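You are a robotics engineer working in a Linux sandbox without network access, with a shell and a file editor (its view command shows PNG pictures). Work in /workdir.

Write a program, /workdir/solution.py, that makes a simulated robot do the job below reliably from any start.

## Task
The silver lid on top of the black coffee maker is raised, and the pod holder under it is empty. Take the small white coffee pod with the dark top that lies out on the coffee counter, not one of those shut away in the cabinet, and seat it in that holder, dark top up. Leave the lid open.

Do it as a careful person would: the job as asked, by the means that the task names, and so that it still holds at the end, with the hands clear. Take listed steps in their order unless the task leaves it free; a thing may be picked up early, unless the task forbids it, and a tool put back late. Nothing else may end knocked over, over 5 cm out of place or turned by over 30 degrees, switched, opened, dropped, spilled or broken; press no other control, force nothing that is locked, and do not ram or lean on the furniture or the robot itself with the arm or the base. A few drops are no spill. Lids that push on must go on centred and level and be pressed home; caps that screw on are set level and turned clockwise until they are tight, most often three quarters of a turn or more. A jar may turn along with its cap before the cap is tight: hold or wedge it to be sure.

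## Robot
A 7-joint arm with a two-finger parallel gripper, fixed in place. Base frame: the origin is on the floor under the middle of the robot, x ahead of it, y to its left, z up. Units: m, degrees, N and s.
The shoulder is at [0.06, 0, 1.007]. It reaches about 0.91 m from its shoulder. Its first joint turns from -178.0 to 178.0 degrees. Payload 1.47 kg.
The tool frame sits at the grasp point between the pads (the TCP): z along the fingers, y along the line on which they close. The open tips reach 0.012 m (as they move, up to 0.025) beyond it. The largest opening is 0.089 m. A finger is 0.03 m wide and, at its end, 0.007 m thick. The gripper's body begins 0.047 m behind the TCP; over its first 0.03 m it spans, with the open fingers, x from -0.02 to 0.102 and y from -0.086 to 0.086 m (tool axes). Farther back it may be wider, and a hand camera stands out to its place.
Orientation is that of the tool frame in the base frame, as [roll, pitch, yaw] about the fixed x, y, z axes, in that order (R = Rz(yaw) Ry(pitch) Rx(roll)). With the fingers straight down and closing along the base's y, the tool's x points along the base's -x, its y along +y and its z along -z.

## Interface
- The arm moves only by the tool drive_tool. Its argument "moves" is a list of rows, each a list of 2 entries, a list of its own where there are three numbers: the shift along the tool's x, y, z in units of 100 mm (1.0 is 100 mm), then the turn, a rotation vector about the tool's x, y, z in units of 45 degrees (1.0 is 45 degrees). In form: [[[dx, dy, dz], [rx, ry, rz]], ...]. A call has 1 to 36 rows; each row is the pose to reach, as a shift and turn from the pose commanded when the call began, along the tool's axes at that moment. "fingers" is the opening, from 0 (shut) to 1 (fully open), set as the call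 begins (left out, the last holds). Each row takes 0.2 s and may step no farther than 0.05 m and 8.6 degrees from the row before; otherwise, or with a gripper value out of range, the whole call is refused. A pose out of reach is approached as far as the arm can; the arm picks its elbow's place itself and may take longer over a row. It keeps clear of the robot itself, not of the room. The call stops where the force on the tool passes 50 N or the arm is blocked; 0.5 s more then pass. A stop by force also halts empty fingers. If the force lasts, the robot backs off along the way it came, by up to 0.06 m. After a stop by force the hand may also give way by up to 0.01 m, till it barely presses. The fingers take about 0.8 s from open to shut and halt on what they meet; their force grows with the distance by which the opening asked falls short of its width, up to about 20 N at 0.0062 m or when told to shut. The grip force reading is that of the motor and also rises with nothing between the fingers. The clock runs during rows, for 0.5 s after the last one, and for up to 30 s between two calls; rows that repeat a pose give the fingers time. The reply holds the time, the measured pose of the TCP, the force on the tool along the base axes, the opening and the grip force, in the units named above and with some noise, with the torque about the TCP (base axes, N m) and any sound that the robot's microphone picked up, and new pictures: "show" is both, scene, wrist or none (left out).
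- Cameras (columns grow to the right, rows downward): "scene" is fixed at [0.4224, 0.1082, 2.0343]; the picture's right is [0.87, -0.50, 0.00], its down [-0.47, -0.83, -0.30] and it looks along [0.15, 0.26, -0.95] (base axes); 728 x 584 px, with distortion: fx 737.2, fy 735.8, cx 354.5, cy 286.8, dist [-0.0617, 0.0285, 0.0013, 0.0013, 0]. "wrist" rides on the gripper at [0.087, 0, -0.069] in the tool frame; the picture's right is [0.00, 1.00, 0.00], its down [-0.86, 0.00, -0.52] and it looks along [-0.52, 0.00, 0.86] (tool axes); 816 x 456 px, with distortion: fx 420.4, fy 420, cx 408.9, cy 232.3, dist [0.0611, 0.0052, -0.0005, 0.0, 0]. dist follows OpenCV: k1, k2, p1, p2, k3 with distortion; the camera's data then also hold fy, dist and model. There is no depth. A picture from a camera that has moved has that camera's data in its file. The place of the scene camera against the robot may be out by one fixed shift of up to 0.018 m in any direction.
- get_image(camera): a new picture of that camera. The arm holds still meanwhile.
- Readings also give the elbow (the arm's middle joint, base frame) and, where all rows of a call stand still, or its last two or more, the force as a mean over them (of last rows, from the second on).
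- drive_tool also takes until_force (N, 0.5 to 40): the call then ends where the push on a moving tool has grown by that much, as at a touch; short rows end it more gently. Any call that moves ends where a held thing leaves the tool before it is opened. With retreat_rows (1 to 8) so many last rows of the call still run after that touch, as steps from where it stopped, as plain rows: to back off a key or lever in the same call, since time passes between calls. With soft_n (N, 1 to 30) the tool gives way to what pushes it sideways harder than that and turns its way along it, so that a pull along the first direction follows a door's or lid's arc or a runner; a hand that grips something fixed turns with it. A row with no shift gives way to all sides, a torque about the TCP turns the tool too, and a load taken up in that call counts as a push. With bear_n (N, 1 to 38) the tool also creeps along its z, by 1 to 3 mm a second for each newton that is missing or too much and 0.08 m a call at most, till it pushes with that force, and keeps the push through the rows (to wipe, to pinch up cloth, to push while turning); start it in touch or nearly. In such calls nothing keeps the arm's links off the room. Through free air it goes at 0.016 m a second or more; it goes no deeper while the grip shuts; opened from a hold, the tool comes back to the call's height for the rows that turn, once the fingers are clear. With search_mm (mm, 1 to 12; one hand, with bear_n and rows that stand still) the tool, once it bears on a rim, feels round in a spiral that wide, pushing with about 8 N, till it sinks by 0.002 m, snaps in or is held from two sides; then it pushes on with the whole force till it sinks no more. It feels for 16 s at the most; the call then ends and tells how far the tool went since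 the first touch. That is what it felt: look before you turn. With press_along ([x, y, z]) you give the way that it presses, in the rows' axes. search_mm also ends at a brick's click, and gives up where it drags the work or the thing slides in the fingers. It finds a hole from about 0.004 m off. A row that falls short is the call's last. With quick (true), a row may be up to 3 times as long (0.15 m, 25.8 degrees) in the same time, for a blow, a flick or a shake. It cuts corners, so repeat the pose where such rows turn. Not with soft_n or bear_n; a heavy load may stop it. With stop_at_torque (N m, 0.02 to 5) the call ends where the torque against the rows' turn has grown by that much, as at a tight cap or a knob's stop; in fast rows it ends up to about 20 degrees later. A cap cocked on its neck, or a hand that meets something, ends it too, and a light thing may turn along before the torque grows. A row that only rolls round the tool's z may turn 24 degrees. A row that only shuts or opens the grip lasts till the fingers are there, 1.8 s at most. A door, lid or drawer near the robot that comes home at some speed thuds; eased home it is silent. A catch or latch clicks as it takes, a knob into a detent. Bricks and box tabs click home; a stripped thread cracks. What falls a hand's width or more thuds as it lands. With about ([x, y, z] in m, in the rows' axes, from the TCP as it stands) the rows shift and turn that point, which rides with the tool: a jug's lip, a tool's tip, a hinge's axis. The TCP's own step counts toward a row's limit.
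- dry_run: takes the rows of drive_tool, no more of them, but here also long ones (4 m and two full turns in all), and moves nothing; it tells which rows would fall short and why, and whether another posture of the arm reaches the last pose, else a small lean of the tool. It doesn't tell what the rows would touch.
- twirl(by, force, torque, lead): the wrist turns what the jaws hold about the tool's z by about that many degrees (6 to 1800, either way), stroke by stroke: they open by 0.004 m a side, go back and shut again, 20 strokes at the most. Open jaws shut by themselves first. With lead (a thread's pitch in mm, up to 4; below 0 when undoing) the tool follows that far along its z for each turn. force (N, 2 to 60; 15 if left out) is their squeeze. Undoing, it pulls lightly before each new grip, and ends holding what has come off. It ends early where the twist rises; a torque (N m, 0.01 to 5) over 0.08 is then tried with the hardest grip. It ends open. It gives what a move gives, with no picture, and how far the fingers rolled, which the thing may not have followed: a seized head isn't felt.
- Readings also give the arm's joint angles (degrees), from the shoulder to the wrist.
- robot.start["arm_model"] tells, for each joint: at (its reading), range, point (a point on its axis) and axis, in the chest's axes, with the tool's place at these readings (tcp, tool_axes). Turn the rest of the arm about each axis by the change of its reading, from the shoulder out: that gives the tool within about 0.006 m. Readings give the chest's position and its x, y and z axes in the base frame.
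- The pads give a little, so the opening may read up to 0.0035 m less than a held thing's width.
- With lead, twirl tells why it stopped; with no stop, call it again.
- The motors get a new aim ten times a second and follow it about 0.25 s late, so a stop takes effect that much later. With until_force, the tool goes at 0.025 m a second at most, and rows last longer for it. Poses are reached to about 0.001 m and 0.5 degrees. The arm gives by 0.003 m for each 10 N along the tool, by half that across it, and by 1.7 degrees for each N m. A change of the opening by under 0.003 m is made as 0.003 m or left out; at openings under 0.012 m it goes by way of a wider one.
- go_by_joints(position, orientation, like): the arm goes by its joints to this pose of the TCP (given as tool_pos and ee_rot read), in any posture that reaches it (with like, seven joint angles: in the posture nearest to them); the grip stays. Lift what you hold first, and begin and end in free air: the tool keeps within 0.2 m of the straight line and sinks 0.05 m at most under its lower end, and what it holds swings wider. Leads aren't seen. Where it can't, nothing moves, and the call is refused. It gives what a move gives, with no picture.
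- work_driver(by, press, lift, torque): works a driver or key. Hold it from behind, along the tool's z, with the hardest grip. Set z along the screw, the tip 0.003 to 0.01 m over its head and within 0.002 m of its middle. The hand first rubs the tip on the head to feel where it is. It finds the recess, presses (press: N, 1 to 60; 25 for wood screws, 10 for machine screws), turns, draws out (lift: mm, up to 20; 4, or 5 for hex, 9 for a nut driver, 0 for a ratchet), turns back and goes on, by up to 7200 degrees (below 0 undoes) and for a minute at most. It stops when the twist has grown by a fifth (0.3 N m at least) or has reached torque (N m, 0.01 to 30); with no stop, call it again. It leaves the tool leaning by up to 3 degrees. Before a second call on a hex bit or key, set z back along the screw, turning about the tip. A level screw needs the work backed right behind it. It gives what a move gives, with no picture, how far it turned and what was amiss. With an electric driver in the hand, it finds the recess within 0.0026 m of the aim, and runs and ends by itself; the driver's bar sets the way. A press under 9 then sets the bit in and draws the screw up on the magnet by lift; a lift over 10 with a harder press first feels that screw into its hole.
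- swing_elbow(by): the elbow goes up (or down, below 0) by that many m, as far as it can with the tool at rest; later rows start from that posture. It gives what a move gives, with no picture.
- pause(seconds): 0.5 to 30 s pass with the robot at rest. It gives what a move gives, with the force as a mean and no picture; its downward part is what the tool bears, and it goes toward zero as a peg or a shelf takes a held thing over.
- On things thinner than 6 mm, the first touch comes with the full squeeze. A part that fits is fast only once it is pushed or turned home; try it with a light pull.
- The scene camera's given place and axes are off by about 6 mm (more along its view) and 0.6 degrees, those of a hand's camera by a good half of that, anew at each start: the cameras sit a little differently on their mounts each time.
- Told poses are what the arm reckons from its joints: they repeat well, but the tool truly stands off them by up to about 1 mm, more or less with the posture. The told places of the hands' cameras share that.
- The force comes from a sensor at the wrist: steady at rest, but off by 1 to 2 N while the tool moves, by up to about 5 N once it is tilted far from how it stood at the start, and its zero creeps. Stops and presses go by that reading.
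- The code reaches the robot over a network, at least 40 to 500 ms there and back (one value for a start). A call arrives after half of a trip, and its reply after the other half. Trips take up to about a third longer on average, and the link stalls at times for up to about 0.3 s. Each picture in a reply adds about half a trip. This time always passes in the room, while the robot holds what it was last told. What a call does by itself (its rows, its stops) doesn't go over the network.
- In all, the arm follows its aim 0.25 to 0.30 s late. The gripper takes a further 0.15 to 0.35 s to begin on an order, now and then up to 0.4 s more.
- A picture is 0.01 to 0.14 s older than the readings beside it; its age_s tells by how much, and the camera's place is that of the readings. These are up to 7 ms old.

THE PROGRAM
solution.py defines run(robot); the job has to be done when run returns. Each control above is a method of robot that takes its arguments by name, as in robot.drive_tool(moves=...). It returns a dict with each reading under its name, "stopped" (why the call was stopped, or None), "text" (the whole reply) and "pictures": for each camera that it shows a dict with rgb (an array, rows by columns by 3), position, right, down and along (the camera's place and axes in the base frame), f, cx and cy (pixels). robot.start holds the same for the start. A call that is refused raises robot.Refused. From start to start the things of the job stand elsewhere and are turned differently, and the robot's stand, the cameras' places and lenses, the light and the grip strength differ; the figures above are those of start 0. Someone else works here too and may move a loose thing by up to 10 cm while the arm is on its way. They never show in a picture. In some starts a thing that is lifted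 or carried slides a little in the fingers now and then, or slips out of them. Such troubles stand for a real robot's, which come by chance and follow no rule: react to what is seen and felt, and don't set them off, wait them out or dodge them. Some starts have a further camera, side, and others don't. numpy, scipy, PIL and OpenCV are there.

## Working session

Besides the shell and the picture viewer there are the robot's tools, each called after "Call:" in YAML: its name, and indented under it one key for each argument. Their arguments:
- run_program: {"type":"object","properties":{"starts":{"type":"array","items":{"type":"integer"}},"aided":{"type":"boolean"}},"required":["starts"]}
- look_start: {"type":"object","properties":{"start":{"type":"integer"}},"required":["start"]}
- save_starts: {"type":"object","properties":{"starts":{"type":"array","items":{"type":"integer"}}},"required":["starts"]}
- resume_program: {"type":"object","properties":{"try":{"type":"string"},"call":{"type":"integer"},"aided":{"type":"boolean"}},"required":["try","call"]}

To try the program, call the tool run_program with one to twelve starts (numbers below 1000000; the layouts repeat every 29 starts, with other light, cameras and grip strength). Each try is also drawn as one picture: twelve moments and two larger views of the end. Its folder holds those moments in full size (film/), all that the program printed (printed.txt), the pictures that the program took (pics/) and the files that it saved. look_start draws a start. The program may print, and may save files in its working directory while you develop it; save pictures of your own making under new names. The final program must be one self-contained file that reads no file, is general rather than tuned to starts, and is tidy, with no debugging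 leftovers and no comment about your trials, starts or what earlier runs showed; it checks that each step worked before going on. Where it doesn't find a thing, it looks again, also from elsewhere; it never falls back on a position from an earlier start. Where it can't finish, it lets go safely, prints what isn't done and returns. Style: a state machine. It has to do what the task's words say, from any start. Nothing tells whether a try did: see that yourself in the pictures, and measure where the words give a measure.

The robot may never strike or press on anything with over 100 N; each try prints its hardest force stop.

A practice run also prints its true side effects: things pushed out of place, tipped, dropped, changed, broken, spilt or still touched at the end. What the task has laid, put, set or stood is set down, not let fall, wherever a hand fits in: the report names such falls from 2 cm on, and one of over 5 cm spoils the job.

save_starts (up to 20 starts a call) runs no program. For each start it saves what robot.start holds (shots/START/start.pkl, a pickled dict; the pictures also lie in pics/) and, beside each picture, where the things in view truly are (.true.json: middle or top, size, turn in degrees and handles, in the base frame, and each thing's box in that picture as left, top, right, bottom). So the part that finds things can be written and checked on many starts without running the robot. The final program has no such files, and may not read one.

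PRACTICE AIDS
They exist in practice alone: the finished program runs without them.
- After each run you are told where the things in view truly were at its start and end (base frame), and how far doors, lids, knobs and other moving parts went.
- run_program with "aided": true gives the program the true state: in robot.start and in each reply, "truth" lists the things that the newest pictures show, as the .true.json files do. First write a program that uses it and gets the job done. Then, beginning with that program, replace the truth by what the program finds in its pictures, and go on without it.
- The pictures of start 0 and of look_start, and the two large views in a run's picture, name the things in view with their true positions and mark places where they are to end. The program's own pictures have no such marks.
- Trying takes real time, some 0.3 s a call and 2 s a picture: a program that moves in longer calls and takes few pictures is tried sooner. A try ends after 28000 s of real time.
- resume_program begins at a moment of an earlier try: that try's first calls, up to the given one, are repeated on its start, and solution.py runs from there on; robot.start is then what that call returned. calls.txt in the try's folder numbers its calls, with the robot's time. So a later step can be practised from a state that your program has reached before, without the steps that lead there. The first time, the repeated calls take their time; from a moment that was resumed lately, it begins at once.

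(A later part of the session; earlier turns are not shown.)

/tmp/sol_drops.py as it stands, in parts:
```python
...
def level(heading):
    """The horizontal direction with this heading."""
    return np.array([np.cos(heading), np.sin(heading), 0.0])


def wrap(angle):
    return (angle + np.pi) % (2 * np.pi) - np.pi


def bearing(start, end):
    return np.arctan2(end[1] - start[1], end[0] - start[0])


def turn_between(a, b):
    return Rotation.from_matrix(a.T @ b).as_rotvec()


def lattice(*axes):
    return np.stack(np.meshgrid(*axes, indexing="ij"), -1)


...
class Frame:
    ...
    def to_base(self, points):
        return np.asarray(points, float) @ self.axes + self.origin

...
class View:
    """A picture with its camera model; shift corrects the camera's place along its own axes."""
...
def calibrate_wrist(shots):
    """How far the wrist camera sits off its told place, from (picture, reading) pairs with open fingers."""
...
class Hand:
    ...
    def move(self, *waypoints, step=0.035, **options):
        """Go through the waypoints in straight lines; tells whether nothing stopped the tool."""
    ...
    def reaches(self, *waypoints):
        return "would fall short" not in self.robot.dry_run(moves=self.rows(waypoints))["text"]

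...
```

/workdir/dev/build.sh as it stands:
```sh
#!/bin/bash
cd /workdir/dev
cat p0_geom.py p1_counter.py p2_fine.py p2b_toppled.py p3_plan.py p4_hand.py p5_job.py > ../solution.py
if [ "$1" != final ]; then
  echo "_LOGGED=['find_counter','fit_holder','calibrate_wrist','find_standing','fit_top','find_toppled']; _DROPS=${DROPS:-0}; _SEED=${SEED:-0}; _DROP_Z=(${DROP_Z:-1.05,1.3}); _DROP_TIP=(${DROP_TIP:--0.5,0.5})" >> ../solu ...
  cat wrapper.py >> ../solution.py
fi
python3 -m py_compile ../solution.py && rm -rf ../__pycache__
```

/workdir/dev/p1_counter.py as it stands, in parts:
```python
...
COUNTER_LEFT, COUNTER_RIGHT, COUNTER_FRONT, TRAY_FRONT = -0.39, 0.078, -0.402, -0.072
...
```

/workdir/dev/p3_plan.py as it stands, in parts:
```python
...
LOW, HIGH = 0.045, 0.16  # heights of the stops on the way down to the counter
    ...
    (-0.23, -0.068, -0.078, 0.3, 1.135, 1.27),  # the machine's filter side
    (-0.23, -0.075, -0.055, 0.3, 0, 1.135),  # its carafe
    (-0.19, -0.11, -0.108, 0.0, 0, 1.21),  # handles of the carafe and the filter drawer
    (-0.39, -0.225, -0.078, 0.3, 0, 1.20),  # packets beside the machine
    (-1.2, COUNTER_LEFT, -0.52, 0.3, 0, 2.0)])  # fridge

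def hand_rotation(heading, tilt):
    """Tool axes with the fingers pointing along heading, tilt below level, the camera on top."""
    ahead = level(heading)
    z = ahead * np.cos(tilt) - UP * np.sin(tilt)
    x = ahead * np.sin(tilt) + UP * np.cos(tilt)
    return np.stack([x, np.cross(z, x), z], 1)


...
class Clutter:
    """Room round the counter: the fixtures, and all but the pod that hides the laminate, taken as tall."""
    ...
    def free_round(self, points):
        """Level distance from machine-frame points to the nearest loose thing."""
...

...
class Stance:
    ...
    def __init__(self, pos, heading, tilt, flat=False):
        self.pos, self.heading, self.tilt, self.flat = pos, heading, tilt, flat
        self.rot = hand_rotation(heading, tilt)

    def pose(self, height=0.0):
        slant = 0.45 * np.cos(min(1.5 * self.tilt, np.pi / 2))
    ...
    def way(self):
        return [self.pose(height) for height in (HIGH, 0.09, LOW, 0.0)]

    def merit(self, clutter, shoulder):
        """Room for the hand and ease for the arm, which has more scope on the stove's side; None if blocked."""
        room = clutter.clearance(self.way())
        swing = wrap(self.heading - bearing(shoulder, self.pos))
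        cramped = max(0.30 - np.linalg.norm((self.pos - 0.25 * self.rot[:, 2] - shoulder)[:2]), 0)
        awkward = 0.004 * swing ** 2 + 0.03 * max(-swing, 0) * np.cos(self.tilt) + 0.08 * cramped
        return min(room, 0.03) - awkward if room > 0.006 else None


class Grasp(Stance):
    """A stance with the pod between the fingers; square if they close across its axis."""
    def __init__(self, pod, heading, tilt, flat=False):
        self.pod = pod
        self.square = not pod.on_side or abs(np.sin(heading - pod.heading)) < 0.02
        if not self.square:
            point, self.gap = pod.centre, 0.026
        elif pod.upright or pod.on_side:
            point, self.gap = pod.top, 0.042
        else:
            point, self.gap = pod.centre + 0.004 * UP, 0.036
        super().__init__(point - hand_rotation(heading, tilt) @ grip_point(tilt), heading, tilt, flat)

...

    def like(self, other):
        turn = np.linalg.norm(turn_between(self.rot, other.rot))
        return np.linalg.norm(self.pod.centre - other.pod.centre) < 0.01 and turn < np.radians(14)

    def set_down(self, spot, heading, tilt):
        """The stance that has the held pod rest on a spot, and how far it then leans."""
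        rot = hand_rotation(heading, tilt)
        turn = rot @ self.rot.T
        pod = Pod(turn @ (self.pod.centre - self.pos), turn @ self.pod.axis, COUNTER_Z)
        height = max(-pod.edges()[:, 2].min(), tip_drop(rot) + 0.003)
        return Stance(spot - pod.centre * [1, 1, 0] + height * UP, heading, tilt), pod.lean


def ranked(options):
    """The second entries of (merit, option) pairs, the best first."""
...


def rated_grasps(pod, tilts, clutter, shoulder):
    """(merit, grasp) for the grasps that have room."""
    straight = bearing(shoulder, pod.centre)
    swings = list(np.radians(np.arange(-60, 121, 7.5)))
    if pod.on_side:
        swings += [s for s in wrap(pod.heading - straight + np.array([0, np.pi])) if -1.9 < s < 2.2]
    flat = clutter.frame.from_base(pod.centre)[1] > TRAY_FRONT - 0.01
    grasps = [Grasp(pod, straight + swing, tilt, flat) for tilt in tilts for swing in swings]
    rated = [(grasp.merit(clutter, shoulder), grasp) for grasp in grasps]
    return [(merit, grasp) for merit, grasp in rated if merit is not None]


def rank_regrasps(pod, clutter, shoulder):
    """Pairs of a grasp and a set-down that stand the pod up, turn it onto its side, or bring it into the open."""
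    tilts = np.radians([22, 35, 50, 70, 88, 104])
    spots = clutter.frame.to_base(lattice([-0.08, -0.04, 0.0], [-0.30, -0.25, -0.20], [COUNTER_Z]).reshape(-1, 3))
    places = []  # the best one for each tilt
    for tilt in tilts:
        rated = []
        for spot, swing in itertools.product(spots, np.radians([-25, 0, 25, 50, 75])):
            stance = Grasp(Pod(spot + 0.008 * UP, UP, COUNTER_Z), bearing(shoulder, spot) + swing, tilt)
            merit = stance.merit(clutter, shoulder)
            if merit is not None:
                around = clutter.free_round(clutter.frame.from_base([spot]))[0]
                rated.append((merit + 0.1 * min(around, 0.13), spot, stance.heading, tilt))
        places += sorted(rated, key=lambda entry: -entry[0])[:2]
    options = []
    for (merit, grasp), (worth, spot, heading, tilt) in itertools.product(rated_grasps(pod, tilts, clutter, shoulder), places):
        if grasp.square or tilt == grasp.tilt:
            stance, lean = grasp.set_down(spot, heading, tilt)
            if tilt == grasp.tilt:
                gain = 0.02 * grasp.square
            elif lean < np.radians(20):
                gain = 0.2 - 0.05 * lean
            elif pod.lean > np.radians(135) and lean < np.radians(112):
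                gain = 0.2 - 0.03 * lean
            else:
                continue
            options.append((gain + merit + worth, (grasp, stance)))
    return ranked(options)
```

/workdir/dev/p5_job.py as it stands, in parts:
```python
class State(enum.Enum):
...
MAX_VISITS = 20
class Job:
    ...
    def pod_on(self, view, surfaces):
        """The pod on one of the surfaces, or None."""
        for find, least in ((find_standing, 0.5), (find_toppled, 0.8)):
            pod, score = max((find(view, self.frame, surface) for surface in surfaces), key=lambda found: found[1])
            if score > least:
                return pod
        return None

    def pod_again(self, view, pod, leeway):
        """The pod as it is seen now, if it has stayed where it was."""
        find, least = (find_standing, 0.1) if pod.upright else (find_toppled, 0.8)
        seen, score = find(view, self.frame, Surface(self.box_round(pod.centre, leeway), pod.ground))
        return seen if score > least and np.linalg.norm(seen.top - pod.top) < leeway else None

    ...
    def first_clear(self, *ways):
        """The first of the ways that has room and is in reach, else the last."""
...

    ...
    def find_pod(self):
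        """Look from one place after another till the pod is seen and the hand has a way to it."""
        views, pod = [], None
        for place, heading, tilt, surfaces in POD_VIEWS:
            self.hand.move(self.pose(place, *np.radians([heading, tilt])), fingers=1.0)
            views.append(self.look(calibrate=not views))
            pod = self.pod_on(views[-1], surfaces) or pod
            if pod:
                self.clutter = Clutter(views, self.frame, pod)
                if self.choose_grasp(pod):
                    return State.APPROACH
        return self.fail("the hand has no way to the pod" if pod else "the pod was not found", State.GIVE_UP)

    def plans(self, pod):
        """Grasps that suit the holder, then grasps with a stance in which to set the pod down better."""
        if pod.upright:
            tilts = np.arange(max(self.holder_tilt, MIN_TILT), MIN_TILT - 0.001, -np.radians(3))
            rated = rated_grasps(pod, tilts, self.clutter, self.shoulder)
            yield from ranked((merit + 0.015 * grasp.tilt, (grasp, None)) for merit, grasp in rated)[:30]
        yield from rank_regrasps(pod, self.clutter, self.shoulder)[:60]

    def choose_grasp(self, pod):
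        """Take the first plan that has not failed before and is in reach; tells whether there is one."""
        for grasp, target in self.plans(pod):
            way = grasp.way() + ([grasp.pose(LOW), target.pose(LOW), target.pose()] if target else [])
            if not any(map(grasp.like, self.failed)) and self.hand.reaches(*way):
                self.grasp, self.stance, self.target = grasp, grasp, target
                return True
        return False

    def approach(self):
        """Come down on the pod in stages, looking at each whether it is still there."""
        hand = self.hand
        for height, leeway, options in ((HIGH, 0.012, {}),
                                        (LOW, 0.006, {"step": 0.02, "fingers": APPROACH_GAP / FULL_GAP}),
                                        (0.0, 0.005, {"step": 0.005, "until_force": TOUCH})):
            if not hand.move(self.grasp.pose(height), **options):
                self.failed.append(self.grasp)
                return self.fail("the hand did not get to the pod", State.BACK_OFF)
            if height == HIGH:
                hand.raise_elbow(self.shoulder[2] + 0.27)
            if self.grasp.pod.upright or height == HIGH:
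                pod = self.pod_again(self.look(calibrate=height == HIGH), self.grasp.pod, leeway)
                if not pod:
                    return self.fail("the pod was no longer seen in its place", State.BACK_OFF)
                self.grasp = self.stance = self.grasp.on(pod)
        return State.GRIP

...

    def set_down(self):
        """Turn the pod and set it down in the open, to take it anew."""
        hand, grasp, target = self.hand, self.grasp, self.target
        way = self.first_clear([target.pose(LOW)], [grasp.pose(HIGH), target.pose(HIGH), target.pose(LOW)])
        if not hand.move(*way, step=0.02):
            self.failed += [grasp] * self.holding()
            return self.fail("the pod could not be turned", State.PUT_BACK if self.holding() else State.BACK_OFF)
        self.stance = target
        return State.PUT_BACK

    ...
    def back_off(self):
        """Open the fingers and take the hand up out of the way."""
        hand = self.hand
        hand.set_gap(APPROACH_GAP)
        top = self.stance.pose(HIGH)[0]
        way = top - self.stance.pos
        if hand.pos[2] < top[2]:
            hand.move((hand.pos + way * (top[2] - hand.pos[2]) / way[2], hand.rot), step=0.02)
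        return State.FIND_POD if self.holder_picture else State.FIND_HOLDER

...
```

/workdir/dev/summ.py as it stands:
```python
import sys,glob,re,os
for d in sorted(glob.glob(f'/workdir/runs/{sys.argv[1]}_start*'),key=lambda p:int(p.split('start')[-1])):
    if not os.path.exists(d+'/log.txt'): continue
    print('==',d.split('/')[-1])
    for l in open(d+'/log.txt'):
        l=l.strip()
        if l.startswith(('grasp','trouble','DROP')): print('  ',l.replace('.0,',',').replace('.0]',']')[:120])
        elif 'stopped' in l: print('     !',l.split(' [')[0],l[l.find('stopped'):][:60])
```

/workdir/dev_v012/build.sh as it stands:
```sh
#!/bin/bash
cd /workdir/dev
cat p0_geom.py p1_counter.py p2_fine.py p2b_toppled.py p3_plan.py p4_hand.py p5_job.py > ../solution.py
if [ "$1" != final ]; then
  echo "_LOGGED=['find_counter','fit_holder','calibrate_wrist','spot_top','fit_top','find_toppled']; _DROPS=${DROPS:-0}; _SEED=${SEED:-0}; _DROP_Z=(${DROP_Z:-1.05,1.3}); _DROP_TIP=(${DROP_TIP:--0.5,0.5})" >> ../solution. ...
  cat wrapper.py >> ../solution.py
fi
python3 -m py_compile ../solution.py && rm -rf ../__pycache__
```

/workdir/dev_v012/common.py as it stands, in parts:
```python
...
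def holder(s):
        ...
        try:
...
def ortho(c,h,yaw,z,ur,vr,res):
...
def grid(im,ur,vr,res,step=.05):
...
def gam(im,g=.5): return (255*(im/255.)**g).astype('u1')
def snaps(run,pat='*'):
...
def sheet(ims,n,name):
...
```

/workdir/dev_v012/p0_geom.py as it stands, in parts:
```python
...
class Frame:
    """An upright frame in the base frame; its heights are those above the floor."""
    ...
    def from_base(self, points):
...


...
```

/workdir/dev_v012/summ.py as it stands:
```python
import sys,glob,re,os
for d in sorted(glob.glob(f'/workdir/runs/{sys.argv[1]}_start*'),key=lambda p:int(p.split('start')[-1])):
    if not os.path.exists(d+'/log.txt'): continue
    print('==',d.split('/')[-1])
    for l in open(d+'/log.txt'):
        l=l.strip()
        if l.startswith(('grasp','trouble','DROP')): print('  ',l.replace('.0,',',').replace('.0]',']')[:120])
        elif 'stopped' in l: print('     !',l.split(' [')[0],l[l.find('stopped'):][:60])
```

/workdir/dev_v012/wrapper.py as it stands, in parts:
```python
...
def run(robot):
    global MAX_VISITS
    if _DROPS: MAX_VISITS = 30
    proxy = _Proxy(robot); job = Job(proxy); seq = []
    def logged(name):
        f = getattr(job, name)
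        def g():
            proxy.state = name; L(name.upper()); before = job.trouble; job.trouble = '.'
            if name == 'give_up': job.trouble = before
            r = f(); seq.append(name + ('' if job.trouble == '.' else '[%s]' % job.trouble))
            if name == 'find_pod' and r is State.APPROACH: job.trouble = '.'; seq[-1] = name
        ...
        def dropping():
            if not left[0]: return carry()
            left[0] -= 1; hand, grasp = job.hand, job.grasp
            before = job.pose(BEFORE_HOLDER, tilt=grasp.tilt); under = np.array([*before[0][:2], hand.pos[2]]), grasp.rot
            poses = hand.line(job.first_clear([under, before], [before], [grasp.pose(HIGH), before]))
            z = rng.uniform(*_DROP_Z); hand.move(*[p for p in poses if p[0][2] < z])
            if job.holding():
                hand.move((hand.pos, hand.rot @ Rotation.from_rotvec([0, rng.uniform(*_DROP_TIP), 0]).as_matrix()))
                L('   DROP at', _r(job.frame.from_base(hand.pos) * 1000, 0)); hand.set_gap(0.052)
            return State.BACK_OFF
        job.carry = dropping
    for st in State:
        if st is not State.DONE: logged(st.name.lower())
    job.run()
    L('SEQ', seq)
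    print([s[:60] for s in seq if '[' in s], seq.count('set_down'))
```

```bash
cd /workdir/dev && python3 - <<'E'
from common import *
exec(open('p0_geom.py').read())
seen={}
for run in ('013_start4','013_start10','013_start0'):
    s=int(run.split('start')[1]); h,y=holder(s); F=Frame(h[0],h[1],y)
    for c in snaps(run)[:14]:
        for t in c['truth'] or []:
            if t['name'] not in seen and 'centre' in t:
                seen[t['name']]=1; p=F.from_base(t['centre'])
                if abs(p[0])<.5 and p[1]>-.45 and .9<p[2]<1.5: print(t['name'],np.round(p,3),t.get('size'),round(t.get('yaw',0)-np.degrees(y)))
ims=[]
for run,i in (('013_start5',8),('013_start5',9),('013_start10',8)):
    s=int(run.split('start')[1]); h,y=holder(s); c=snaps(run)[i]
    ims.append(grid(gam(ortho(c,h,y,.936,(-.25,.2),(-.12,.14),.0008),.45),(-.25,.2),(-.12,.14),.0008))
sheet(ims,3,'t')
E
```

```text
coffee pod [-0.042 -0.192  0.926] [0.048, 0.048, 0.033] -11
coffee stop key [-0.143 -0.077  1.239] None 0
cup key [-0.173 -0.077  1.239] None 0
pot key [-0.203 -0.077  1.239] None 0
filter drawer [-0.151 -0.021  1.177] None 0
toothpick jar [-0.173 -0.309  0.953] [0.04, 0.04, 0.086] 0
house rules magnet [-0.394 -0.269  1.455] [0.15, 0.115, 0.002] 90
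pod lid [-0.006  0.061  1.323] None 0
tall mug [-0.312 -0.29   0.974] [0.129, 0.09, 0.125] -62
mug [-0.278 -0.162  0.961] [0.125, 0.086, 0.098] -25
coffee maker [-0.079  0.056  1.086] [0.304, 0.26, 0.352] 0
water tank [0.037 0.13  1.102] [0.058, 0.105, 0.285] 0
coffee carafe [-0.149 -0.012  1.011] [0.168, 0.119, 0.151] 100
oven timer dial [0.295 0.099 1.113] None 0
coffee measure [-0.313  0.096  1.136] [0.07, 0.07, 0.042] 0
coffee bag [-0.315 -0.004  1.   ] [0.125, 0.06, 0.18] 6
back left burner grate [ 0.265 -0.034  0.932] [0.216, 0.208, 0.035] 0
front left burner grate [ 0.265 -0.259  0.932] [0.216, 0.208, 0.035] 0
drying mat [-0.303 -0.214  0.911] [0.15, 0.27, 0.002] -5
coffee maker plug [-0.263  0.211  1.12 ] [0.026, 0.03, 0.045] 0
```

View /workdir/pics/t.png

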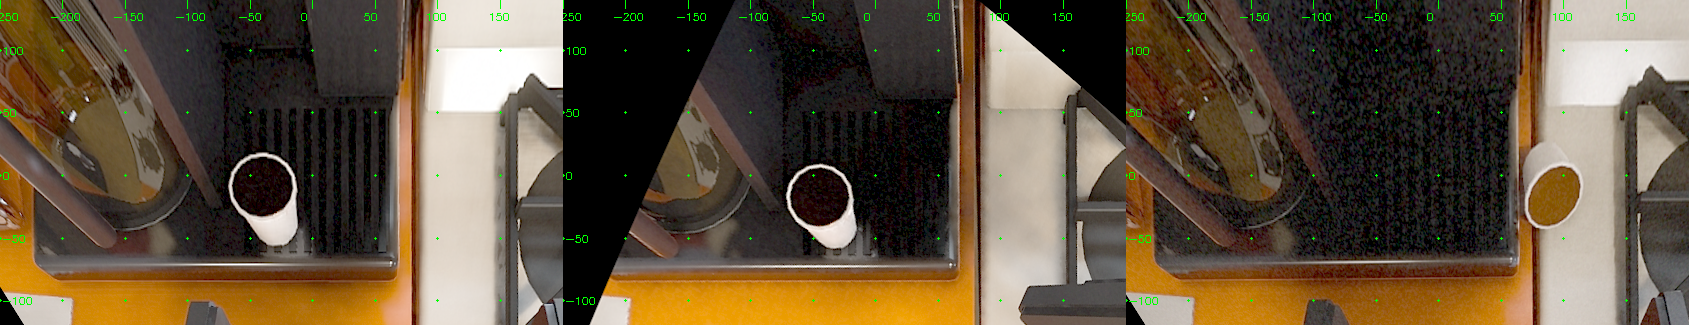

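```bash
cd /workdir/dev && cat > ed.py <<'E'
class Ed:
    def __init__(s,f): s.f=f; s.s=open(f).read()
    def rep(s,a,b):
        assert s.s.count(a)==1,(s.s.count(a),a); s.s=s.s.replace(a,b); return s
    def between(s,a,b,new):
        i=s.s.index(a); j=s.s.index(b,i) if b else len(s.s); s.s=s.s[:i]+new+s.s[j:]; return s
    def __enter__(s): return s
    def __exit__(s,t,*a):
        if not t: open(s.f,'w').write(s.s)
E
python3 - <<'E'
from ed import Ed
with Ed('p3_plan.py') as e:
    e.between('    (-0.23, -0.075, -0.055','    (-1.2, COUNTER_LEFT','''    (-0.19, -0.11, -0.108, 0.0, 1.13, 1.21),  # the filter drawer's handle
    (-0.082, -0.071, -0.027, 0.3, 0, 1.15),  # the wall beside the carafe
    (-0.215, -0.093, -0.05, 0.3, 0, 1.135),  # the carafe
    (-0.155, -0.12, -0.10, 0.0, 0, 1.10),  # its handle
    (-0.39, -0.225, -0.05, 0.3, 0, 1.17),  # packets beside the machine
''')
    e.rep('''    def merit(self, clutter, shoulder):''','''    def entry(self, shoulder):
        """The way in; a hand that is to face far round gets there by the outward heading, as its wrist must."""
        outward = bearing(shoulder, self.pos)
        swing, top = wrap(self.heading - outward), self.pose(HIGH)
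        return [(top[0], hand_rotation(outward + swing / 3, self.tilt))] * int(self.steep and abs(swing) > 1) + [top]

    def like(self, other):
        turn = np.linalg.norm(turn_between(self.rot, other.rot))
        return np.linalg.norm(self.pos - other.pos) < 0.015 and turn < np.radians(14)

    def merit(self, clutter, shoulder):''')
    e.rep('''        self.rot = hand_rotation(heading, tilt)

    def pose''','''        self.rot, self.steep = hand_rotation(heading, tilt), tilt > np.radians(80)

    def pose''')
    e.rep('''        return [self.pose(height) for height in (HIGH, 0.09, LOW, 0.0)]''','''        return [self.pose(height) for height in (HIGH, 0.09, LOW, 0.0)]''')
    e.between('''    def like(self, other):
        turn = np.linalg.norm(turn_between(self.rot, other.rot))
        return np.linalg.norm(self.pod.centre''','    def set_down','')
    e.rep('abs(np.sin(heading - pod.heading)) < 0.02','abs(np.sin(heading - pod.heading)) < 0.14')
    e.rep('pod.top, 0.042','pod.top, 0.043').rep('0.004 * UP, 0.036','0.004 * UP, 0.038')
    e.rep('and how far it then leans','and the pod as it then is').rep('''heading, tilt), pod.lean
''','''heading, tilt), pod
''')
    e.between('def rated_grasps',None,'''def rated_grasps(pod, tilts, clutter, shoulder):
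    """(merit, grasp) for the grasps that have room."""
    outward = bearing(shoulder, pod.centre)
    flat = clutter.frame.from_base(pod.centre)[1] > TRAY_FRONT - 0.01
    swings = list(np.radians(np.arange(-60, 121, 7.5)))
    if pod.on_side:
        swings += list(wrap(pod.heading - outward + np.array([0, np.pi])))
    rated = []
    for tilt, swing in itertools.product(tilts, swings):
        grasp = Grasp(pod, outward + swing, tilt, flat)
        if abs(swing) < 2.9 if grasp.steep else -1.1 < swing < 2.1:
            rated.append((grasp.merit(clutter, shoulder), grasp))
    return [(merit, grasp) for merit, grasp in rated if merit is not None]


def open_places(tilt, clutter, shoulder):
    """(worth, spot, heading) of places in the middle of the counter where the hand can set the pod down."""
    spots = clutter.frame.to_base(lattice([-0.09, -0.05, -0.01], [-0.29, -0.25], [COUNTER_Z]).reshape(-1, 3))
    places = []
    for swing in np.radians([-90, -25, 0, 25, 50, 90]):
        rated = []
        for spot in spots:
            stance = Grasp(Pod(spot + 0.008 * UP, UP, COUNTER_Z), bearing(shoulder, spot) + swing, tilt)
            merit = stance.merit(clutter, shoulder)
            if merit is not None and (stance.steep or swing > -1):
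                around = clutter.free_round(clutter.frame.from_base([spot]))[0]
                rated.append((merit + 0.1 * min(around, 0.13), spot, stance.heading))
        places += sorted(rated, key=lambda place: -place[0])[:1]
    return places


def rank_regrasps(pod, clutter, shoulder):
    """Pairs of a grasp and a set-down that stand the pod up, turn it onto its side, or bring it into the open."""
    tilts = np.radians([18, 26, 38, 55, 72, 88, 97])
    places = {tilt: open_places(tilt, clutter, shoulder) for tilt in tilts}
    options = []
    for (merit, grasp), tilt in itertools.product(rated_grasps(pod, tilts, clutter, shoulder), tilts):
        for worth, spot, heading in places[tilt] if grasp.square or tilt == grasp.tilt else []:
            stance, left = grasp.set_down(spot, heading, tilt)
            askew = abs(wrap(left.heading - bearing(shoulder, spot))) * left.on_side
            if tilt == grasp.tilt:
                gain = 0.02 * grasp.square - 0.015 * askew
            elif left.lean < np.radians(28):
                gain = 0.2 - 0.05 * left.lean
            elif pod.lean > np.radians(135) and left.lean < np.radians(112):
                gain = 0.3 - 0.1 * left.lean - 0.005 * askew
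            else:
                continue
            options.append((gain + merit + worth, (grasp, stance)))
    return ranked(options)
''')
with Ed('p5_job.py') as e:
    e.rep('pod = self.pod_on(views[-1], surfaces) or pod','pod = pod or self.pod_on(views[-1], surfaces)')
    e.rep('(find_toppled, 0.8)):','(find_toppled, 0.85)):').rep('else (find_toppled, 0.8)','else (find_toppled, 0.7)')
    e.rep("(grasp, None)) for merit, grasp in rated)[:30]","(grasp, None)) for merit, grasp in rated)").rep('self.shoulder)[:60]','self.shoulder)')
    e.between('    def choose_grasp','    def approach','''    def choose_grasp(self, pod):
        """Take the first plan that has not failed before and is in reach; tells whether there is one."""
        barred = list(self.failed)
        for grasp, target in self.plans(pod):
            stances = [grasp] + [target] * bool(target)
            if not any(stance.like(other) for stance in stances for other in barred):
                short = [s for s in stances if not self.hand.reaches(*s.entry(self.shoulder), s.pose(LOW), s.pose())]
                if not short:
                    self.grasp, self.stance, self.target = grasp, grasp, target
                    return True
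                barred += short
        return False

''')
    e.rep('''            if not hand.move(self.grasp.pose(height), **options):''','''            way = self.grasp.entry(self.shoulder) if height == HIGH else [self.grasp.pose(height)]
            if not hand.move(*way, **options):''')
    e.between('        way = self.first_clear([target.pose(LOW)]','        if not hand.move(*way, step=0.02)','''        leave, enter = grasp.entry(self.shoulder)[::-1], target.entry(self.shoulder)
        way = leave + enter + [target.pose(LOW)]
        low_way = [(grasp.pose(LOW)[0], rot) for _, rot in leave[1:]] + [target.pose(LOW)]
        way = self.first_clear(low_way, way)
''')
    e.rep('''        return State.FIND_POD if self.holder_picture''','''        hand.move(*[(hand.pos, rot) for _, rot in self.stance.entry(self.shoulder)[:-1]])
        return State.FIND_POD if self.holder_picture''')
E
cat > lib.py <<'E'
from common import *
import time
for f in ('p0_geom','p1_counter','p2_fine','p2b_toppled','p3_plan','p4_hand','p5_job'): exec(open('/workdir/dev/'+f+'.py').read())
def frame_of(run):
    h,y=holder(int(run.split('start')[1])); return Frame(h[0],h[1],y)
def shift_of(run):
    return calibrate_wrist([(c,c['reading']) for c in snaps(run,'*turn_hand')+snaps(run,'*wrist_find_pod')[:1]])[0]
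E
cat > t_cover.py <<'E'
from lib import *
import sys
from multiprocessing import Pool
run='013_start5'; F=frame_of(run); sh=shift_of(run); views=[View(c,sh) for c in snaps(run,'*find_pod')[1:6]]
shoulder=np.array([.06,0,1.007]); shoulder[:2]+=F.to_base([.03,.06,0])[:2]-F.origin[:2]
def one(a):
    x,y,kind=a; g=TRAY_Z if y>TRAY_FRONT and x<.07 else STOVE_Z if x>.078 else COUNTER_Z
    if kind=='up': pod=Pod(F.to_base([x,y,g+.0165]),UP,g)
    elif kind=='down': pod=Pod(F.to_base([x,y,g+.0165]),-UP,g)
    else: pod=Pod(F.to_base([x,y,g+.02]),np.sin(SIDE_LEAN)*level(F.inward+np.radians(kind))+np.cos(SIDE_LEAN)*UP,g)
    C=Clutter(views,F,pod)
    if kind=='up' and rated_grasps(pod,np.radians([31,25,19,16]),C,shoulder): return 'D'
    r=rank_regrasps(pod,C,shoulder)
    if not r: return '.'
    g,t=r[0]
    return ('o' if g.square else 'a') if g.tilt==t.tilt else 'T'
xs=[-.12,-.08,-.04,0,.04,.10,.125]; ys=[.03,0,-.04,-.10,-.14,-.2,-.26,-.32,-.37]; kinds=['up','down',0,90,180,-60]
t=time.time(); one((0,-.25,0)); print(time.time()-t)
with Pool(8) as p: R=np.array(p.map(one,[(x,y,k) for y in ys for k in kinds for x in xs])).reshape(len(ys),len(kinds),-1)
print('      ',*['%-8s'%k for k in kinds])
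for y,r in zip(ys,R): print('%6.2f'%y,*['%-8s'%''.join(q) for q in r])
E
nproc; OMP_NUM_THREADS=1 timeout 560 python3 t_cover.py
```

```text
2
0.26845765113830566
       up       down     0        90       180      -60     
  0.03 ...DD..  ....T..  ....a..  ....a..  ....T..  ....a.. 
  0.00 ...DDT.  ...TT..  ...ao..  ...aa..  ...TT..  ...aa.. 
 -0.04 ..DDDT.  ..TTT..  ..aoo..  ..aaa..  ..TTT..  ..aaa.. 
 -0.10 ..DDDD.  ..TTT..  ..aaa..  ..aaa.o  ..TTTo.  ..aaa.. 
 -0.14 DDDDDDT  TTTTTTo  aoooooa  aaaaooo  aTTTToa  aaaaaoa 
 -0.20 DDDDDDT  TTTTTTT  ooooooa  ooooTTT  oTTTTTa  aooooTa 
 -0.26 DDDDDDT  TTTTTTT  TTTTTTa  oTTTTTT  oTTTTTa  TTTTTTa 
 -0.32 DDDDDDT  TTTTTTT  aoTTTTa  TooTTTT  TTTTTTa  TTTTTTa 
 -0.37 DDDDDDD  TTTTTTT  TTTTTTa  oTTTTTT  TTTTTTa  TTTTTTT 
```

```bash
cd /workdir/dev && python3 - <<'E'
from ed import Ed
with Ed('p3_plan.py') as e:
    e.rep('''    flat = clutter.frame.from_base(pod.centre)[1] > TRAY_FRONT - 0.01
''','''    sheltered = bool(clutter.frame.from_base(pod.centre)[1] > TRAY_FRONT - 0.01)
''').rep('for tilt, swing in itertools.product(tilts, swings):','for tilt, swing, flat in itertools.product(tilts, swings, {False, sheltered}):')
with Ed('wrapper.py') as e:
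    e.rep('[0, rng.uniform(*_DROP_TIP), 0]','[0, -rng.uniform(*_DROP_TIP), rng.uniform(-1, 1) * _DROP_TIP[1] * 0.7]')
    e.rep("print([s[:60] for s in seq if '[' in s], seq.count('set_down'))","print(dict(collections.Counter(s[:40] for s in seq if '[' in s)), seq.count('set_down'))")
    e.rep("if _DROPS: MAX_VISITS = 30","if _DROPS: MAX_VISITS = 16")
E
DROPS=3 DROP_Z=1.03,1.1 DROP_TIP=-0.2,1.0 ./build.sh
```

```text
(no output)
```

Call:
run_program:
  starts: [0,1,3,4,6]
  aided: true

```text
start 0: the program ran to its end; ended at 66 s after 39 calls; force stops 0; side effects: none; picture: runs/015_start0/film.png
truly, at the start (base frame, m): coffee pod middle [0.472, 0.158, 0.926], turned -158.0 degrees; pod holder top [0.652, 0.365, 1.2], turned -45.0 degrees; toothpick jar middle [0.311, 0.269, 0.953], turned -45.0 degrees; oven light switch middle [0.436, -0.021, 0.828], slid to -0.0 (shut 0.0, open 0.014); front left burner knob middle [0.486, -0.073, 0.838], turned to 0.0 degrees (shut 0.0, open 200.0); front left burner grate middle [0.656, -0.006, 0.932], turned -45.0 degrees
truly, at the end (base frame, m): 
truly, parts that move: oven light switch slides from 0 (shut) to 14 (open) mm: -0 at the start, -0 to -0 on the way, -0 at the end; front left burner knob turns from 0 (shut) to 200 (open) degrees: 0 at the start, 0 to 0 on the way, 0 at the end; coffee stop key slides from 0 (shut) to 3 (open) mm: -0 at the start, -0 to -0 on the way, -0 at the end; cup key slides from 0 (shut) to 3 (open) mm: -0 at the start, -0 to -0 on the way, -0 at the end; pot key slides from 0 (shut) to 3 (open) mm: -0 at the start, -0 to -0 on the way, -0 at the end; filter drawer slides from 0 (shut) to 125 (open) mm: 0 at the start, 0 to 0 on the way,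 0 at the end; pod lid turns from 0 (shut) to 85 (open) degrees: 85 at the start, 85 to 85 on the way, 85 at the end; oven timer dial turns from 0 (shut) to 270 (open) degrees: 0 at the start, 0 to 0 on the way, 0 at the end
Not done: the pod is not seated in the holder, because the pod was not found.
{'find_pod[the pod was not found]': 1, 'give_up[the pod was not found]': 1} 0

start 1: the program ran to its end; ended at 330 s after 200 calls; force stops 0; side effects: none; picture: runs/015_start1/film.png
truly, at the start (base frame, m): coffee pod middle [0.17, 0.562, 0.926], turned -39.0 degrees; pod holder top [0.253, 0.819, 1.2], turned 0.0 degrees
truly, at the end (base frame, m): coffee pod middle [0.24, 0.516, 0.93], turned 139.0 degrees; pod holder top [0.253, 0.819, 1.2], turned 0.0 degrees; toothpick jar middle [0.08, 0.51, 0.953], turned 0.0 degrees; coffee stop key middle [0.11, 0.742, 1.239], slid to -0.0 (shut 0.0, open 0.003); cup key middle [0.08, 0.742, 1.239], slid to -0.0 (shut 0.0, open 0.003); filter drawer middle [0.102, 0.798, 1.177], slid to 0.0 (shut 0.0, open 0.125); pot key middle [0.05, 0.742, 1.239], slid to -0.0 (shut 0.0, open 0.003); front left burner grate middle [0.518, 0.56, 0.932], turned 0.0 degrees; coffee carafe middle [0.104, 0.807, 1.011], turned 100.0 degrees; oven light switch middle [0.373, 0.393, 0.828], slid to -0.0 (shut 0.0, open 0.014); tall mug middle [-0.059, 0.529, 0.974], turned -62.0 degrees; mug middle [-0.025, 0.657, 0.961], turned -25.0 degrees; front left burner knob middle [0.445, 0.392, 0.838], turned to 0.0 degrees (shut 0.0, open 200.0); drying mat middle [-0.05, 0.605, 0.911], turned -5.0 degrees; coffee maker middle [0.174, 0.875, 1.086], turned 0.0 degrees; back left burner grate middle [0.518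, 0.785, 0.932], turned 0.0 degrees
truly, parts that move: coffee stop key slides from 0 (shut) to 3 (open) mm: -0 at the start, -0 to -0 on the way, -0 at the end; cup key slides from 0 (shut) to 3 (open) mm: -0 at the start, -0 to -0 on the way, -0 at the end; pot key slides from 0 (shut) to 3 (open) mm: -0 at the start, -0 to -0 on the way, -0 at the end; filter drawer slides from 0 (shut) to 125 (open) mm: 0 at the start, 0 to 0 on the way, 0 at the end; pod lid turns from 0 (shut) to 85 (open) degrees: 85 at the start, 85 to 85 on the way, 85 at the end; oven timer dial turns from 0 (shut) to 270 (open) degrees: 0 at the start, 0 to 0 on the way, 0 at the end; front left burner knob turns from 0 (shut) to 200 (open) degrees: 0 at the start, 0 to 0 on the way, 0 at the end; oven light switch slides from 0 (shut) to 14 (open) mm: -0 at the start, -0 to -0 on the way, -0 at the end
Not done: the pod is not seated in the holder, because the hand did not get to the pod.
{'grip[the fingers missed the pod]': 1, 'approach[the pod was no longer seen in i': 9, 'approach[the hand did not get to the pod': 1, 'give_up[the hand did not get to the pod]': 1} 3

start 3: the program ran to its end; ended at 570 s after 347 calls; force stops 0; side effects: none; picture: runs/015_start3/film.png
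truly, at the start (base frame, m): coffee pod middle [0.427, 0.163, 0.926], turned 43.0 degrees; pod holder top [0.687, 0.4, 1.2], turned -45.0 degrees; toothpick jar middle [0.346, 0.304, 0.953], turned -45.0 degrees; oven light switch middle [0.471, 0.014, 0.828], slid to -0.0 (shut 0.0, open 0.014); front left burner knob middle [0.521, -0.038, 0.838], turned to 0.0 degrees (shut 0.0, open 200.0)
truly, at the end (base frame, m): coffee pod middle [0.473, 0.201, 0.93], turned 125.0 degrees; pod holder top [0.687, 0.4, 1.2], turned -45.0 degrees; toothpick jar middle [0.346, 0.304, 0.953], turned -45.0 degrees; coffee stop key middle [0.531, 0.447, 1.239], slid to -0.0 (shut 0.0, open 0.003); cup key middle [0.51, 0.468, 1.239], slid to -0.0 (shut 0.0, open 0.003); filter drawer middle [0.566, 0.492, 1.177], slid to 0.0 (shut 0.0, open 0.125); pot key middle [0.489, 0.489, 1.239], slid to -0.0 (shut 0.0, open 0.003); front left burner grate middle [0.692, 0.03, 0.932], turned -45.0 degrees; coffee carafe middle [0.574, 0.497, 1.011], turned 55.0 degrees; tall mug middle [0.261, 0.416, 0.974], turned -107.0 degrees; mug middle [0.376, 0.482, 0.961], turned -70.0 degrees; drying mat middle [0.322, 0.463, 0.911], turned -50.0 degrees; front left burner knob middle [0.521, -0.038, 0.838], turned to 0.0 degrees (shut 0.0, open 200.0); coffee maker middle [0.671, 0.496, 1.086], turned -45.0 degrees; back left burner grate middle [0.851, 0.189, 0.932], turned -45.0 degrees; pod lid middle [0.726, 0.447, 1.323], turned to 85.0 degrees (shut 0.0, open 85.0)
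truly, parts that move: oven light switch slides from 0 (shut) to 14 (open) mm: -0 at the start, -0 to -0 on the way, -0 at the end; front left burner knob turns from 0 (shut) to 200 (open) degrees: 0 at the start, 0 to 0 on the way, 0 at the end; coffee stop key slides from 0 (shut) to 3 (open) mm: -0 at the start, -0 to -0 on the way, -0 at the end; cup key slides from 0 (shut) to 3 (open) mm: -0 at the start, -0 to -0 on the way, -0 at the end; pot key slides from 0 (shut) to 3 (open) mm: -0 at the start, -0 to -0 on the way, -0 at the end; filter drawer slides from 0 (shut) to 125 (open) mm: 0 at the start, 0 to 0 on the way, 0 at the end; pod lid turns from 0 (shut) to 85 (open) degrees: 85 at the start, 85 to 85 on the way, 85 at the end; oven timer dial turns from 0 (shut) to 270 (open) degrees: 0 at the start, 0 to 0 on the way, 0 at the end
Not done: the pod is not seated in the holder, because nothing was begun.
{'give_up[nothing was begun]': 1} 15

start 4: the program ran to its end; ended at 66 s after 43 calls; force stops 0; side effects: none; picture: runs/015_start4/film.png
truly, at the start (base frame, m): coffee pod middle [0.161, 0.627, 0.926], turned -11.0 degrees; pod holder top [0.203, 0.819, 1.2], turned 0.0 degrees
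truly, at the end (base frame, m): coffee pod middle [-0.011, 0.704, 0.931], turned 17.0 degrees; pod holder top [0.203, 0.819, 1.2], turned 0.0 degrees; pod lid middle [0.197, 0.88, 1.323], turned to 85.0 degrees (shut 0.0, open 85.0); coffee stop key middle [0.06, 0.742, 1.239], slid to -0.0 (shut 0.0, open 0.003); cup key middle [0.03, 0.742, 1.239], slid to -0.0 (shut 0.0, open 0.003); pot key middle [0.0, 0.742, 1.239], slid to -0.0 (shut 0.0, open 0.003); filter drawer middle [0.052, 0.798, 1.177], slid to 0.0 (shut 0.0, open 0.125); coffee maker middle [0.124, 0.875, 1.086], turned 0.0 degrees; water tank middle [0.24, 0.949, 1.102], turned 0.0 degrees; coffee carafe middle [0.054, 0.807, 1.011], turned 100.0 degrees; jar scraper middle [0.217, 0.985, 1.627], turned 0.0 degrees; oven timer dial middle [0.498, 0.918, 1.113], turned to 0.0 degrees (shut 0.0, open 270.0); coffee measure middle [-0.11, 0.915, 1.136], turned 0.0 degrees; house rules magnet middle [-0.191, 0.55, 1.455], turned 90.0 degrees
truly, parts that move: coffee stop key slides from 0 (shut) to 3 (open) mm: -0 at the start, -0 to -0 on the way, -0 at the end; cup key slides from 0 (shut) to 3 (open) mm: -0 at the start, -0 to -0 on the way, -0 at the end; pot key slides from 0 (shut) to 3 (open) mm: -0 at the start, -0 to -0 on the way, -0 at the end; filter drawer slides from 0 (shut) to 125 (open) mm: 0 at the start, 0 to 0 on the way, 0 at the end; pod lid turns from 0 (shut) to 85 (open) degrees: 85 at the start, 85 to 85 on the way, 85 at the end; oven timer dial turns from 0 (shut) to 270 (open) degrees: 0 at the start, 0 to 0 on the way, 0 at the end; oven light switch slides from 0 (shut) to 14 (open) mm: -0 at the start, -0 to -0 on the way, -0 at the end; front left burner knob turns from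 0 (shut) to 200 (open) degrees: 0 at the start, 0 to 0 on the way, 0 at the end
Not done: the pod is not seated in the holder, because the hand has no way to the pod.
{'find_pod[the hand has no way to the pod]': 1, 'give_up[the hand has no way to the pod]': 1} 0

start 6: the program ran to its end; ended at 274 s after 159 calls; force stops 0; side effects: none; picture: runs/015_start6/film.png
truly, at the start (base frame, m): coffee pod middle [0.291, 0.265, 0.927], turned 116.0 degrees; pod holder top [0.652, 0.436, 1.2], turned -45.0 degrees; toothpick jar middle [0.311, 0.339, 0.953], turned -45.0 degrees; oven light switch middle [0.436, 0.05, 0.828], slid to -0.0 (shut 0.0, open 0.014); front left burner knob middle [0.486, -0.002, 0.838], turned to 0.0 degrees (shut 0.0, open 200.0); front left burner grate middle [0.656, 0.065, 0.932], turned -45.0 degrees
truly, at the end (base frame, m): coffee pod middle [0.652, 0.433, 1.216], turned -39.0 degrees; pod holder top [0.652, 0.436, 1.2], turned -45.0 degrees; coffee stop key middle [0.496, 0.482, 1.239], slid to -0.0 (shut 0.0, open 0.003); cup key middle [0.475, 0.503, 1.239], slid to -0.0 (shut 0.0, open 0.003); pot key middle [0.454, 0.524, 1.239], slid to -0.0 (shut 0.0, open 0.003); filter drawer middle [0.531, 0.528, 1.177], slid to 0.0 (shut 0.0, open 0.125); toothpick jar middle [0.311, 0.339, 0.953], turned -45.0 degrees; pod lid middle [0.691, 0.483, 1.323], turned to 85.0 degrees (shut 0.0, open 85.0); house rules magnet middle [0.183, 0.524, 1.455], turned 45.0 degrees; tall mug middle [0.226, 0.451, 0.974], turned -107.0 degrees; mug middle [0.341, 0.518, 0.961], turned -70.0 degrees
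truly, parts that move: oven light switch slides from 0 (shut) to 14 (open) mm: -0 at the start, -0 to -0 on the way, -0 at the end; front left burner knob turns from 0 (shut) to 200 (open) degrees: 0 at the start, 0 to 0 on the way, 0 at the end; coffee stop key slides from 0 (shut) to 3 (open) mm: -0 at the start, -0 to -0 on the way, -0 at the end; cup key slides from 0 (shut) to 3 (open) mm: -0 at the start, -0 to -0 on the way, -0 at the end; pot key slides from 0 (shut) to 3 (open) mm: -0 at the start, -0 to -0 on the way, -0 at the end; filter drawer slides from 0 (shut) to 125 (open) mm: 0 at the start, 0 to 0 on the way, 0 at the end; pod lid turns from 0 (shut) to 85 (open) degrees: 85 at the start, 85 to 85 on the way, 85 at the end; oven timer dial turns from 0 (shut) to 270 (open) degrees: 0 at the start, 0 to 0 on the way, 0 at the end
The pod is seated in the holder, dark top up.
{} 4
```

```bash
cd /workdir/dev && python3 summ.py 015 | grep -v "force on the tool changed" | cut -c1-100
```

```text
== 015_start0
   grasp [19, -275] lean 0  by 44 34 sq
   DROP at [-10, -180, 1066]
   trouble: the pod was not found
   trouble: the pod was not found
== 015_start1
   grasp [-86, -259] lean 0  by 11 16 sq
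   DROP at [-10, -180, 1028]
   grasp [-104, -192] lean 180  by 36 26 sq -> [-3, -283] -45 97
   grasp [3, -281] lean 77 131 by 131 97 sq -> [-12, -297] -20 26
   grasp [-10, -293] lean 0  by -5 16 sq
   DROP at [-10, -179, 1063]
   grasp [-62, -249] lean 180  by -59 97 sq -> [-14, -302] -20 26
   trouble: the fingers missed the pod
   grasp [-99, -290] lean 180  by -26 97 sq -> [-14, -302] -20 26
   trouble: the pod was no longer seen in its place
   grasp [-99, -290] lean 180  by -26 97 sq -> [-14, -302] -20 26
   trouble: the pod was no longer seen in its place
   grasp [-98, -290] lean 180  by -26 97 sq -> [-14, -302] -20 26
   trouble: the pod was no longer seen in its place
   grasp [-99, -290] lean 180  by -26 97 sq -> [-14, -302] -20 26
   trouble: the pod was no longer seen in its place
   grasp [-99, -290] lean 180  by -26 97 sq -> [-14, -302] -20 26
   trouble: the pod was no longer seen in its place
   grasp [-99, -290] lean 180  by -26 97 sq -> [-14, -302] -20 26
   trouble: the pod was no longer seen in its place
   grasp [-99, -290] lean 180  by -26 97 sq -> [-14, -302] -20 26
   trouble: the pod was no longer seen in its place
   grasp [-99, -290] lean 180  by -26 97 sq -> [-14, -302] -20 26
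   trouble: the pod was no longer seen in its place
   grasp [-98, -290] lean 180  by -26 97 sq -> [-14, -302] -20 26
   trouble: the pod was no longer seen in its place
   grasp [-98, -290] lean 180  by -26 97 sq -> [-14, -302] -20 26
   grasp [-17, -306] lean 77 -22 by -22 72 sq -> [-4, -274] -20 72
   trouble: the hand did not get to the pod
   trouble: the hand did not get to the pod
== 015_start3
   grasp [-15, -352] lean 0  by 24 34 sq
   DROP at [-11, -180, 1033]
   grasp [-40, -247] lean 180  by -44 97 sq -> [-14, -262] -17 26
   grasp [-10, -270] lean 77 -22 by -18 55 sq -> [-5, -277] -18 55
   grasp [-7, -293] lean 77 -24 by -19 55 sq -> [-4, -277] -18 55
   grasp [-14, -290] lean 77 -23 by -18 55 sq -> [-4, -277] -18 55
   grasp [-15, -288] lean 77 -28 by -25 55 sq -> [-5, -277] -18 55
   grasp [-10, -293] lean 77 -29 by -26 55 sq -> [-5, -277] -18 55
   grasp [-14, -291] lean 77 -30 by -25 55 sq -> [-4, -277] -18 55
   grasp [-13, -292] lean 77 -25 by -18 55 sq -> [-4, -277] -18 55
   grasp [-14, -291] lean 77 -29 by -26 55 sq -> [-5, -277] -18 55
   grasp [-12, -290] lean 77 -23 by -18 55 sq -> [-4, -277] -18 55
   grasp [-17, -291] lean 77 -29 by -25 55 sq -> [-5, -277] -18 55
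   grasp [-9, -293] lean 77 -27 by -26 55 sq -> [-5, -277] -18 55
   grasp [-8, -291] lean 77 -17 by -17 72 sq -> [-5, -274] -18 72
   grasp [-7, -293] lean 77 -12 by -12 72 sq -> [-5, -274] -18 72
   grasp [-10, -290] lean 77 -7 by -7 72 sq -> [-5, -274] -18 72
   trouble: nothing was begun
== 015_start4
   grasp [-43, -192] lean 0  by -2 19 sq
   DROP at [-10, -180, 1062]
   trouble: the hand has no way to the pod
   trouble: the hand has no way to the pod
== 015_start6
   grasp [-133, -376] lean 0  by 64 34 sq
   DROP at [-9, -181, 1027]
   grasp [-21, -176] lean 0  by -9 34 sq
   DROP at [-10, -180, 1066]
   grasp [-53, -277] lean 180  by -29 97 sq -> [-7, -262] 13 26
   grasp [-16, -254] lean 77 21 by 19 88 sq -> [-10, -252] 13 26
   grasp [-9, -252] lean 0  by 11 34 sq
   DROP at [-10, -180, 1064]
   grasp [61, -256] lean 180  by -80 97 sq -> [-7, -262] 13 26
   grasp [-4, -262] lean 77 15 by 17 97 sq -> [-8, -257] 13 26
   grasp [-8, -251] lean 0  by 11 34 sq
```

```bash
cd /workdir && awk '/DROP/{n++} n==2' runs/015_start1/log.txt | grep -v "find_standing\|fit_top\|calibrate" | sed -n '5,36p' | cut -c1-200; echo ....; grep -B6 "did not get" runs/015_start1/log.txt | head -8 | cut -c1-260; echo; awk '/grasp \[/{n++} n==2' runs/015_start3/log.txt | grep " dry " | cut -c1-150 | tail -12
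```

```text
   90 t 133.4 [0.2443, 0.6398, 1.0621] [166.2, -19.2, 103.5] F [0.0, -0.1, -0.2] gap 0.07 0.0 q [70, 20, 6, 84, -7, 53, -23] elb [0.11, 0.14, 1.26] 
   91 t 134.6 [0.2425, 0.6206, 1.1091] [166.2, -19.2, 103.5] F [0.4, -0.1, -0.7] gap 0.07 0.1 q [69, 16, 6, 82, -6, 59, -24] elb [0.1, 0.12, 1.27] 
FIND_POD
   92 t 137.4 [0.3664, 0.4202, 1.1403] [179.9, -57.1, 135.7] F [0.3, 0.6, -0.9] gap 0.0887 0.1 q [35, 11, -5, 90, 55, 97, -108] elb [0.15, 0.06, 1.29] 
   93 snap 15 wrist []
      find_toppled (('Pod', [0.1932, 0.5697, 0.9265], 180, 0), 0.9945) 0.5s
      find_toppled (('Pod', [0.3963, 0.8299, 0.935], 77, -4), 0.5485) 0.5s
      find_toppled (('Pod', [0.3252, 0.8615, 0.956], 77, -94), 0.4951) 0.2s
   94 dry every row is in reach
   95 dry every row is in reach
   grasp [-62.0, -249.0] lean 180  by -59 97 sq -> [-14.0, -302.0] -20 26
APPROACH
   96 t 144.8 [0.1918, 0.5692, 1.0999] [179.9, 7.0, 31.7] F [-0.2, 0.0, -0.4] gap 0.0887 0.1 q [70, 33, 8, 49, 0, 104, 46] elb [0.12, 0.19, 1.22] 
   97 snap 16 wrist []
      find_toppled (('Pod', [0.1925, 0.5729, 0.9265], 180, 0), 0.9519) 0.2s
   98 t 147.3 [0.1914, 0.5722, 0.9842] [179.9, 7.0, 31.8] F [-0.1, 0.2, 0.4] gap 0.07 0.0 q [69, 28, 9, 76, 1, 81, 45] elb [0.12, 0.17, 1.24] 
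   99 t 149.7 [0.1912, 0.5724, 0.9387] [179.9, 7.1, 31.8] F [0.0, 0.0, 0.0] gap 0.07 0.0 q [68, 29, 9, 82, 0, 74, 45] elb [0.12, 0.18, 1.24] 
GRIP
   100 t 150.6 [0.1912, 0.5721, 0.9396] [179.9, 7.0, 31.8] F [0.0, -0.2, 0.3] gap 0.07 0.1 q [68, 29, 9, 82, 0, 74, 45] elb [0.12, 0.18, 1.24] 
   101 t 152.6 [0.1912, 0.5721, 0.9397] [179.9, 7.0, 31.8] F [0.2, -0.1, 0.2] gap 0.038 0.1 q [68, 29, 9, 82, 0, 74, 45] elb [0.12, 0.18, 1.24] 
   trouble: the fingers missed the pod
BACK_OFF
   102 t 154.6 [0.1912, 0.5721, 0.9396] [179.9, 7.0, 31.8] F [-0.1, -0.1, 0.0] gap 0.07 0.1 q [68, 29, 9, 82, 0, 74, 45] elb [0.12, 0.18, 1.24] 
   103 t 156.9 [0.1912, 0.5724, 1.099] [179.9, 7.0, 31.8] F [-0.2, 0.2, -0.5] gap 0.07 0.0 q [70, 34, 10, 47, 0, 104, 47] elb [0.12, 0.2, 1.22] 
FIND_POD
   104 t 161.5 [0.3679, 0.4197, 1.1401] [179.8, -57.1, 135.7] F [0.3, 0.4, -0.9] gap 0.0887 0.0 q [34, 11, -4, 90, 55, 97, -108] elb [0.15, 0.06, 1.28] 
   105 snap 17 wrist [([0.158, 0.532, 0.927], 180)]
      find_toppled (('Pod', [0.1564, 0.5288, 0.9265], 180, 0), 0.9969) 0.5s
      find_toppled (('Pod', [0.3981, 0.6046, 0.935], 77, -1), 0.5478) 0.5s
      find_toppled (('Pod', [0.3254, 0.8613, 0.956], 77, -94), 0.4755) 0.2s
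   106 dry every row is in reach
   107 dry every row is in reach
....
APPROACH
   196 t 324.4 [0.2443, 0.5287, 1.1051] [-179.8, -18.2, 68.6] F [-0.4, 0.3, -0.1] gap 0.0887 0.0 q [172, -23, -87, 97, -29, 67, 21] elb [0.18, 0.04, 1.28] 
   197 snap 38 wrist [([0.24, 0.516, 0.93], 77)]
      calibrate_wrist ([0.0008, -0.0018, 0.0036], 0.5006) 0.4s
      find_toppled (('Pod', [0.2382, 0.5168, 0.93], 77, 69), 0.9699) 0.2s
   198 t 326.9 [0.2458, 0.5318, 1.0015] [-179.9, -18.0, 68.6] F [0.2, -0.2, -0.4] gap 0.07 0.1 q [175, -29, -93, 110, -40, 55, 29] elb [0.21, 0.04, 1.26] 
   trouble: the hand did not get to the pod
BACK_OFF

   39 dry every row is in reach
   41 dry every row is in reach
   48 dry would fall short: row 1, 2 (row 1: joint 5, 6 at its end (1 is at the shoulder); short by 0.043 m and 21.0 deg
   49 dry every row is in reach
   50 dry would fall short: row 1 (row 1: joint 5, 7 at its end (1 is at the shoulder); short by 0.012 m and 5.0 degrees
   51 dry would fall short: row 1 (row 1: joint 5, 7 at its end (1 is at the shoulder); short by 0.003 m and 1.0 degrees
   52 dry every row is in reach
   53 dry every row is in reach
```

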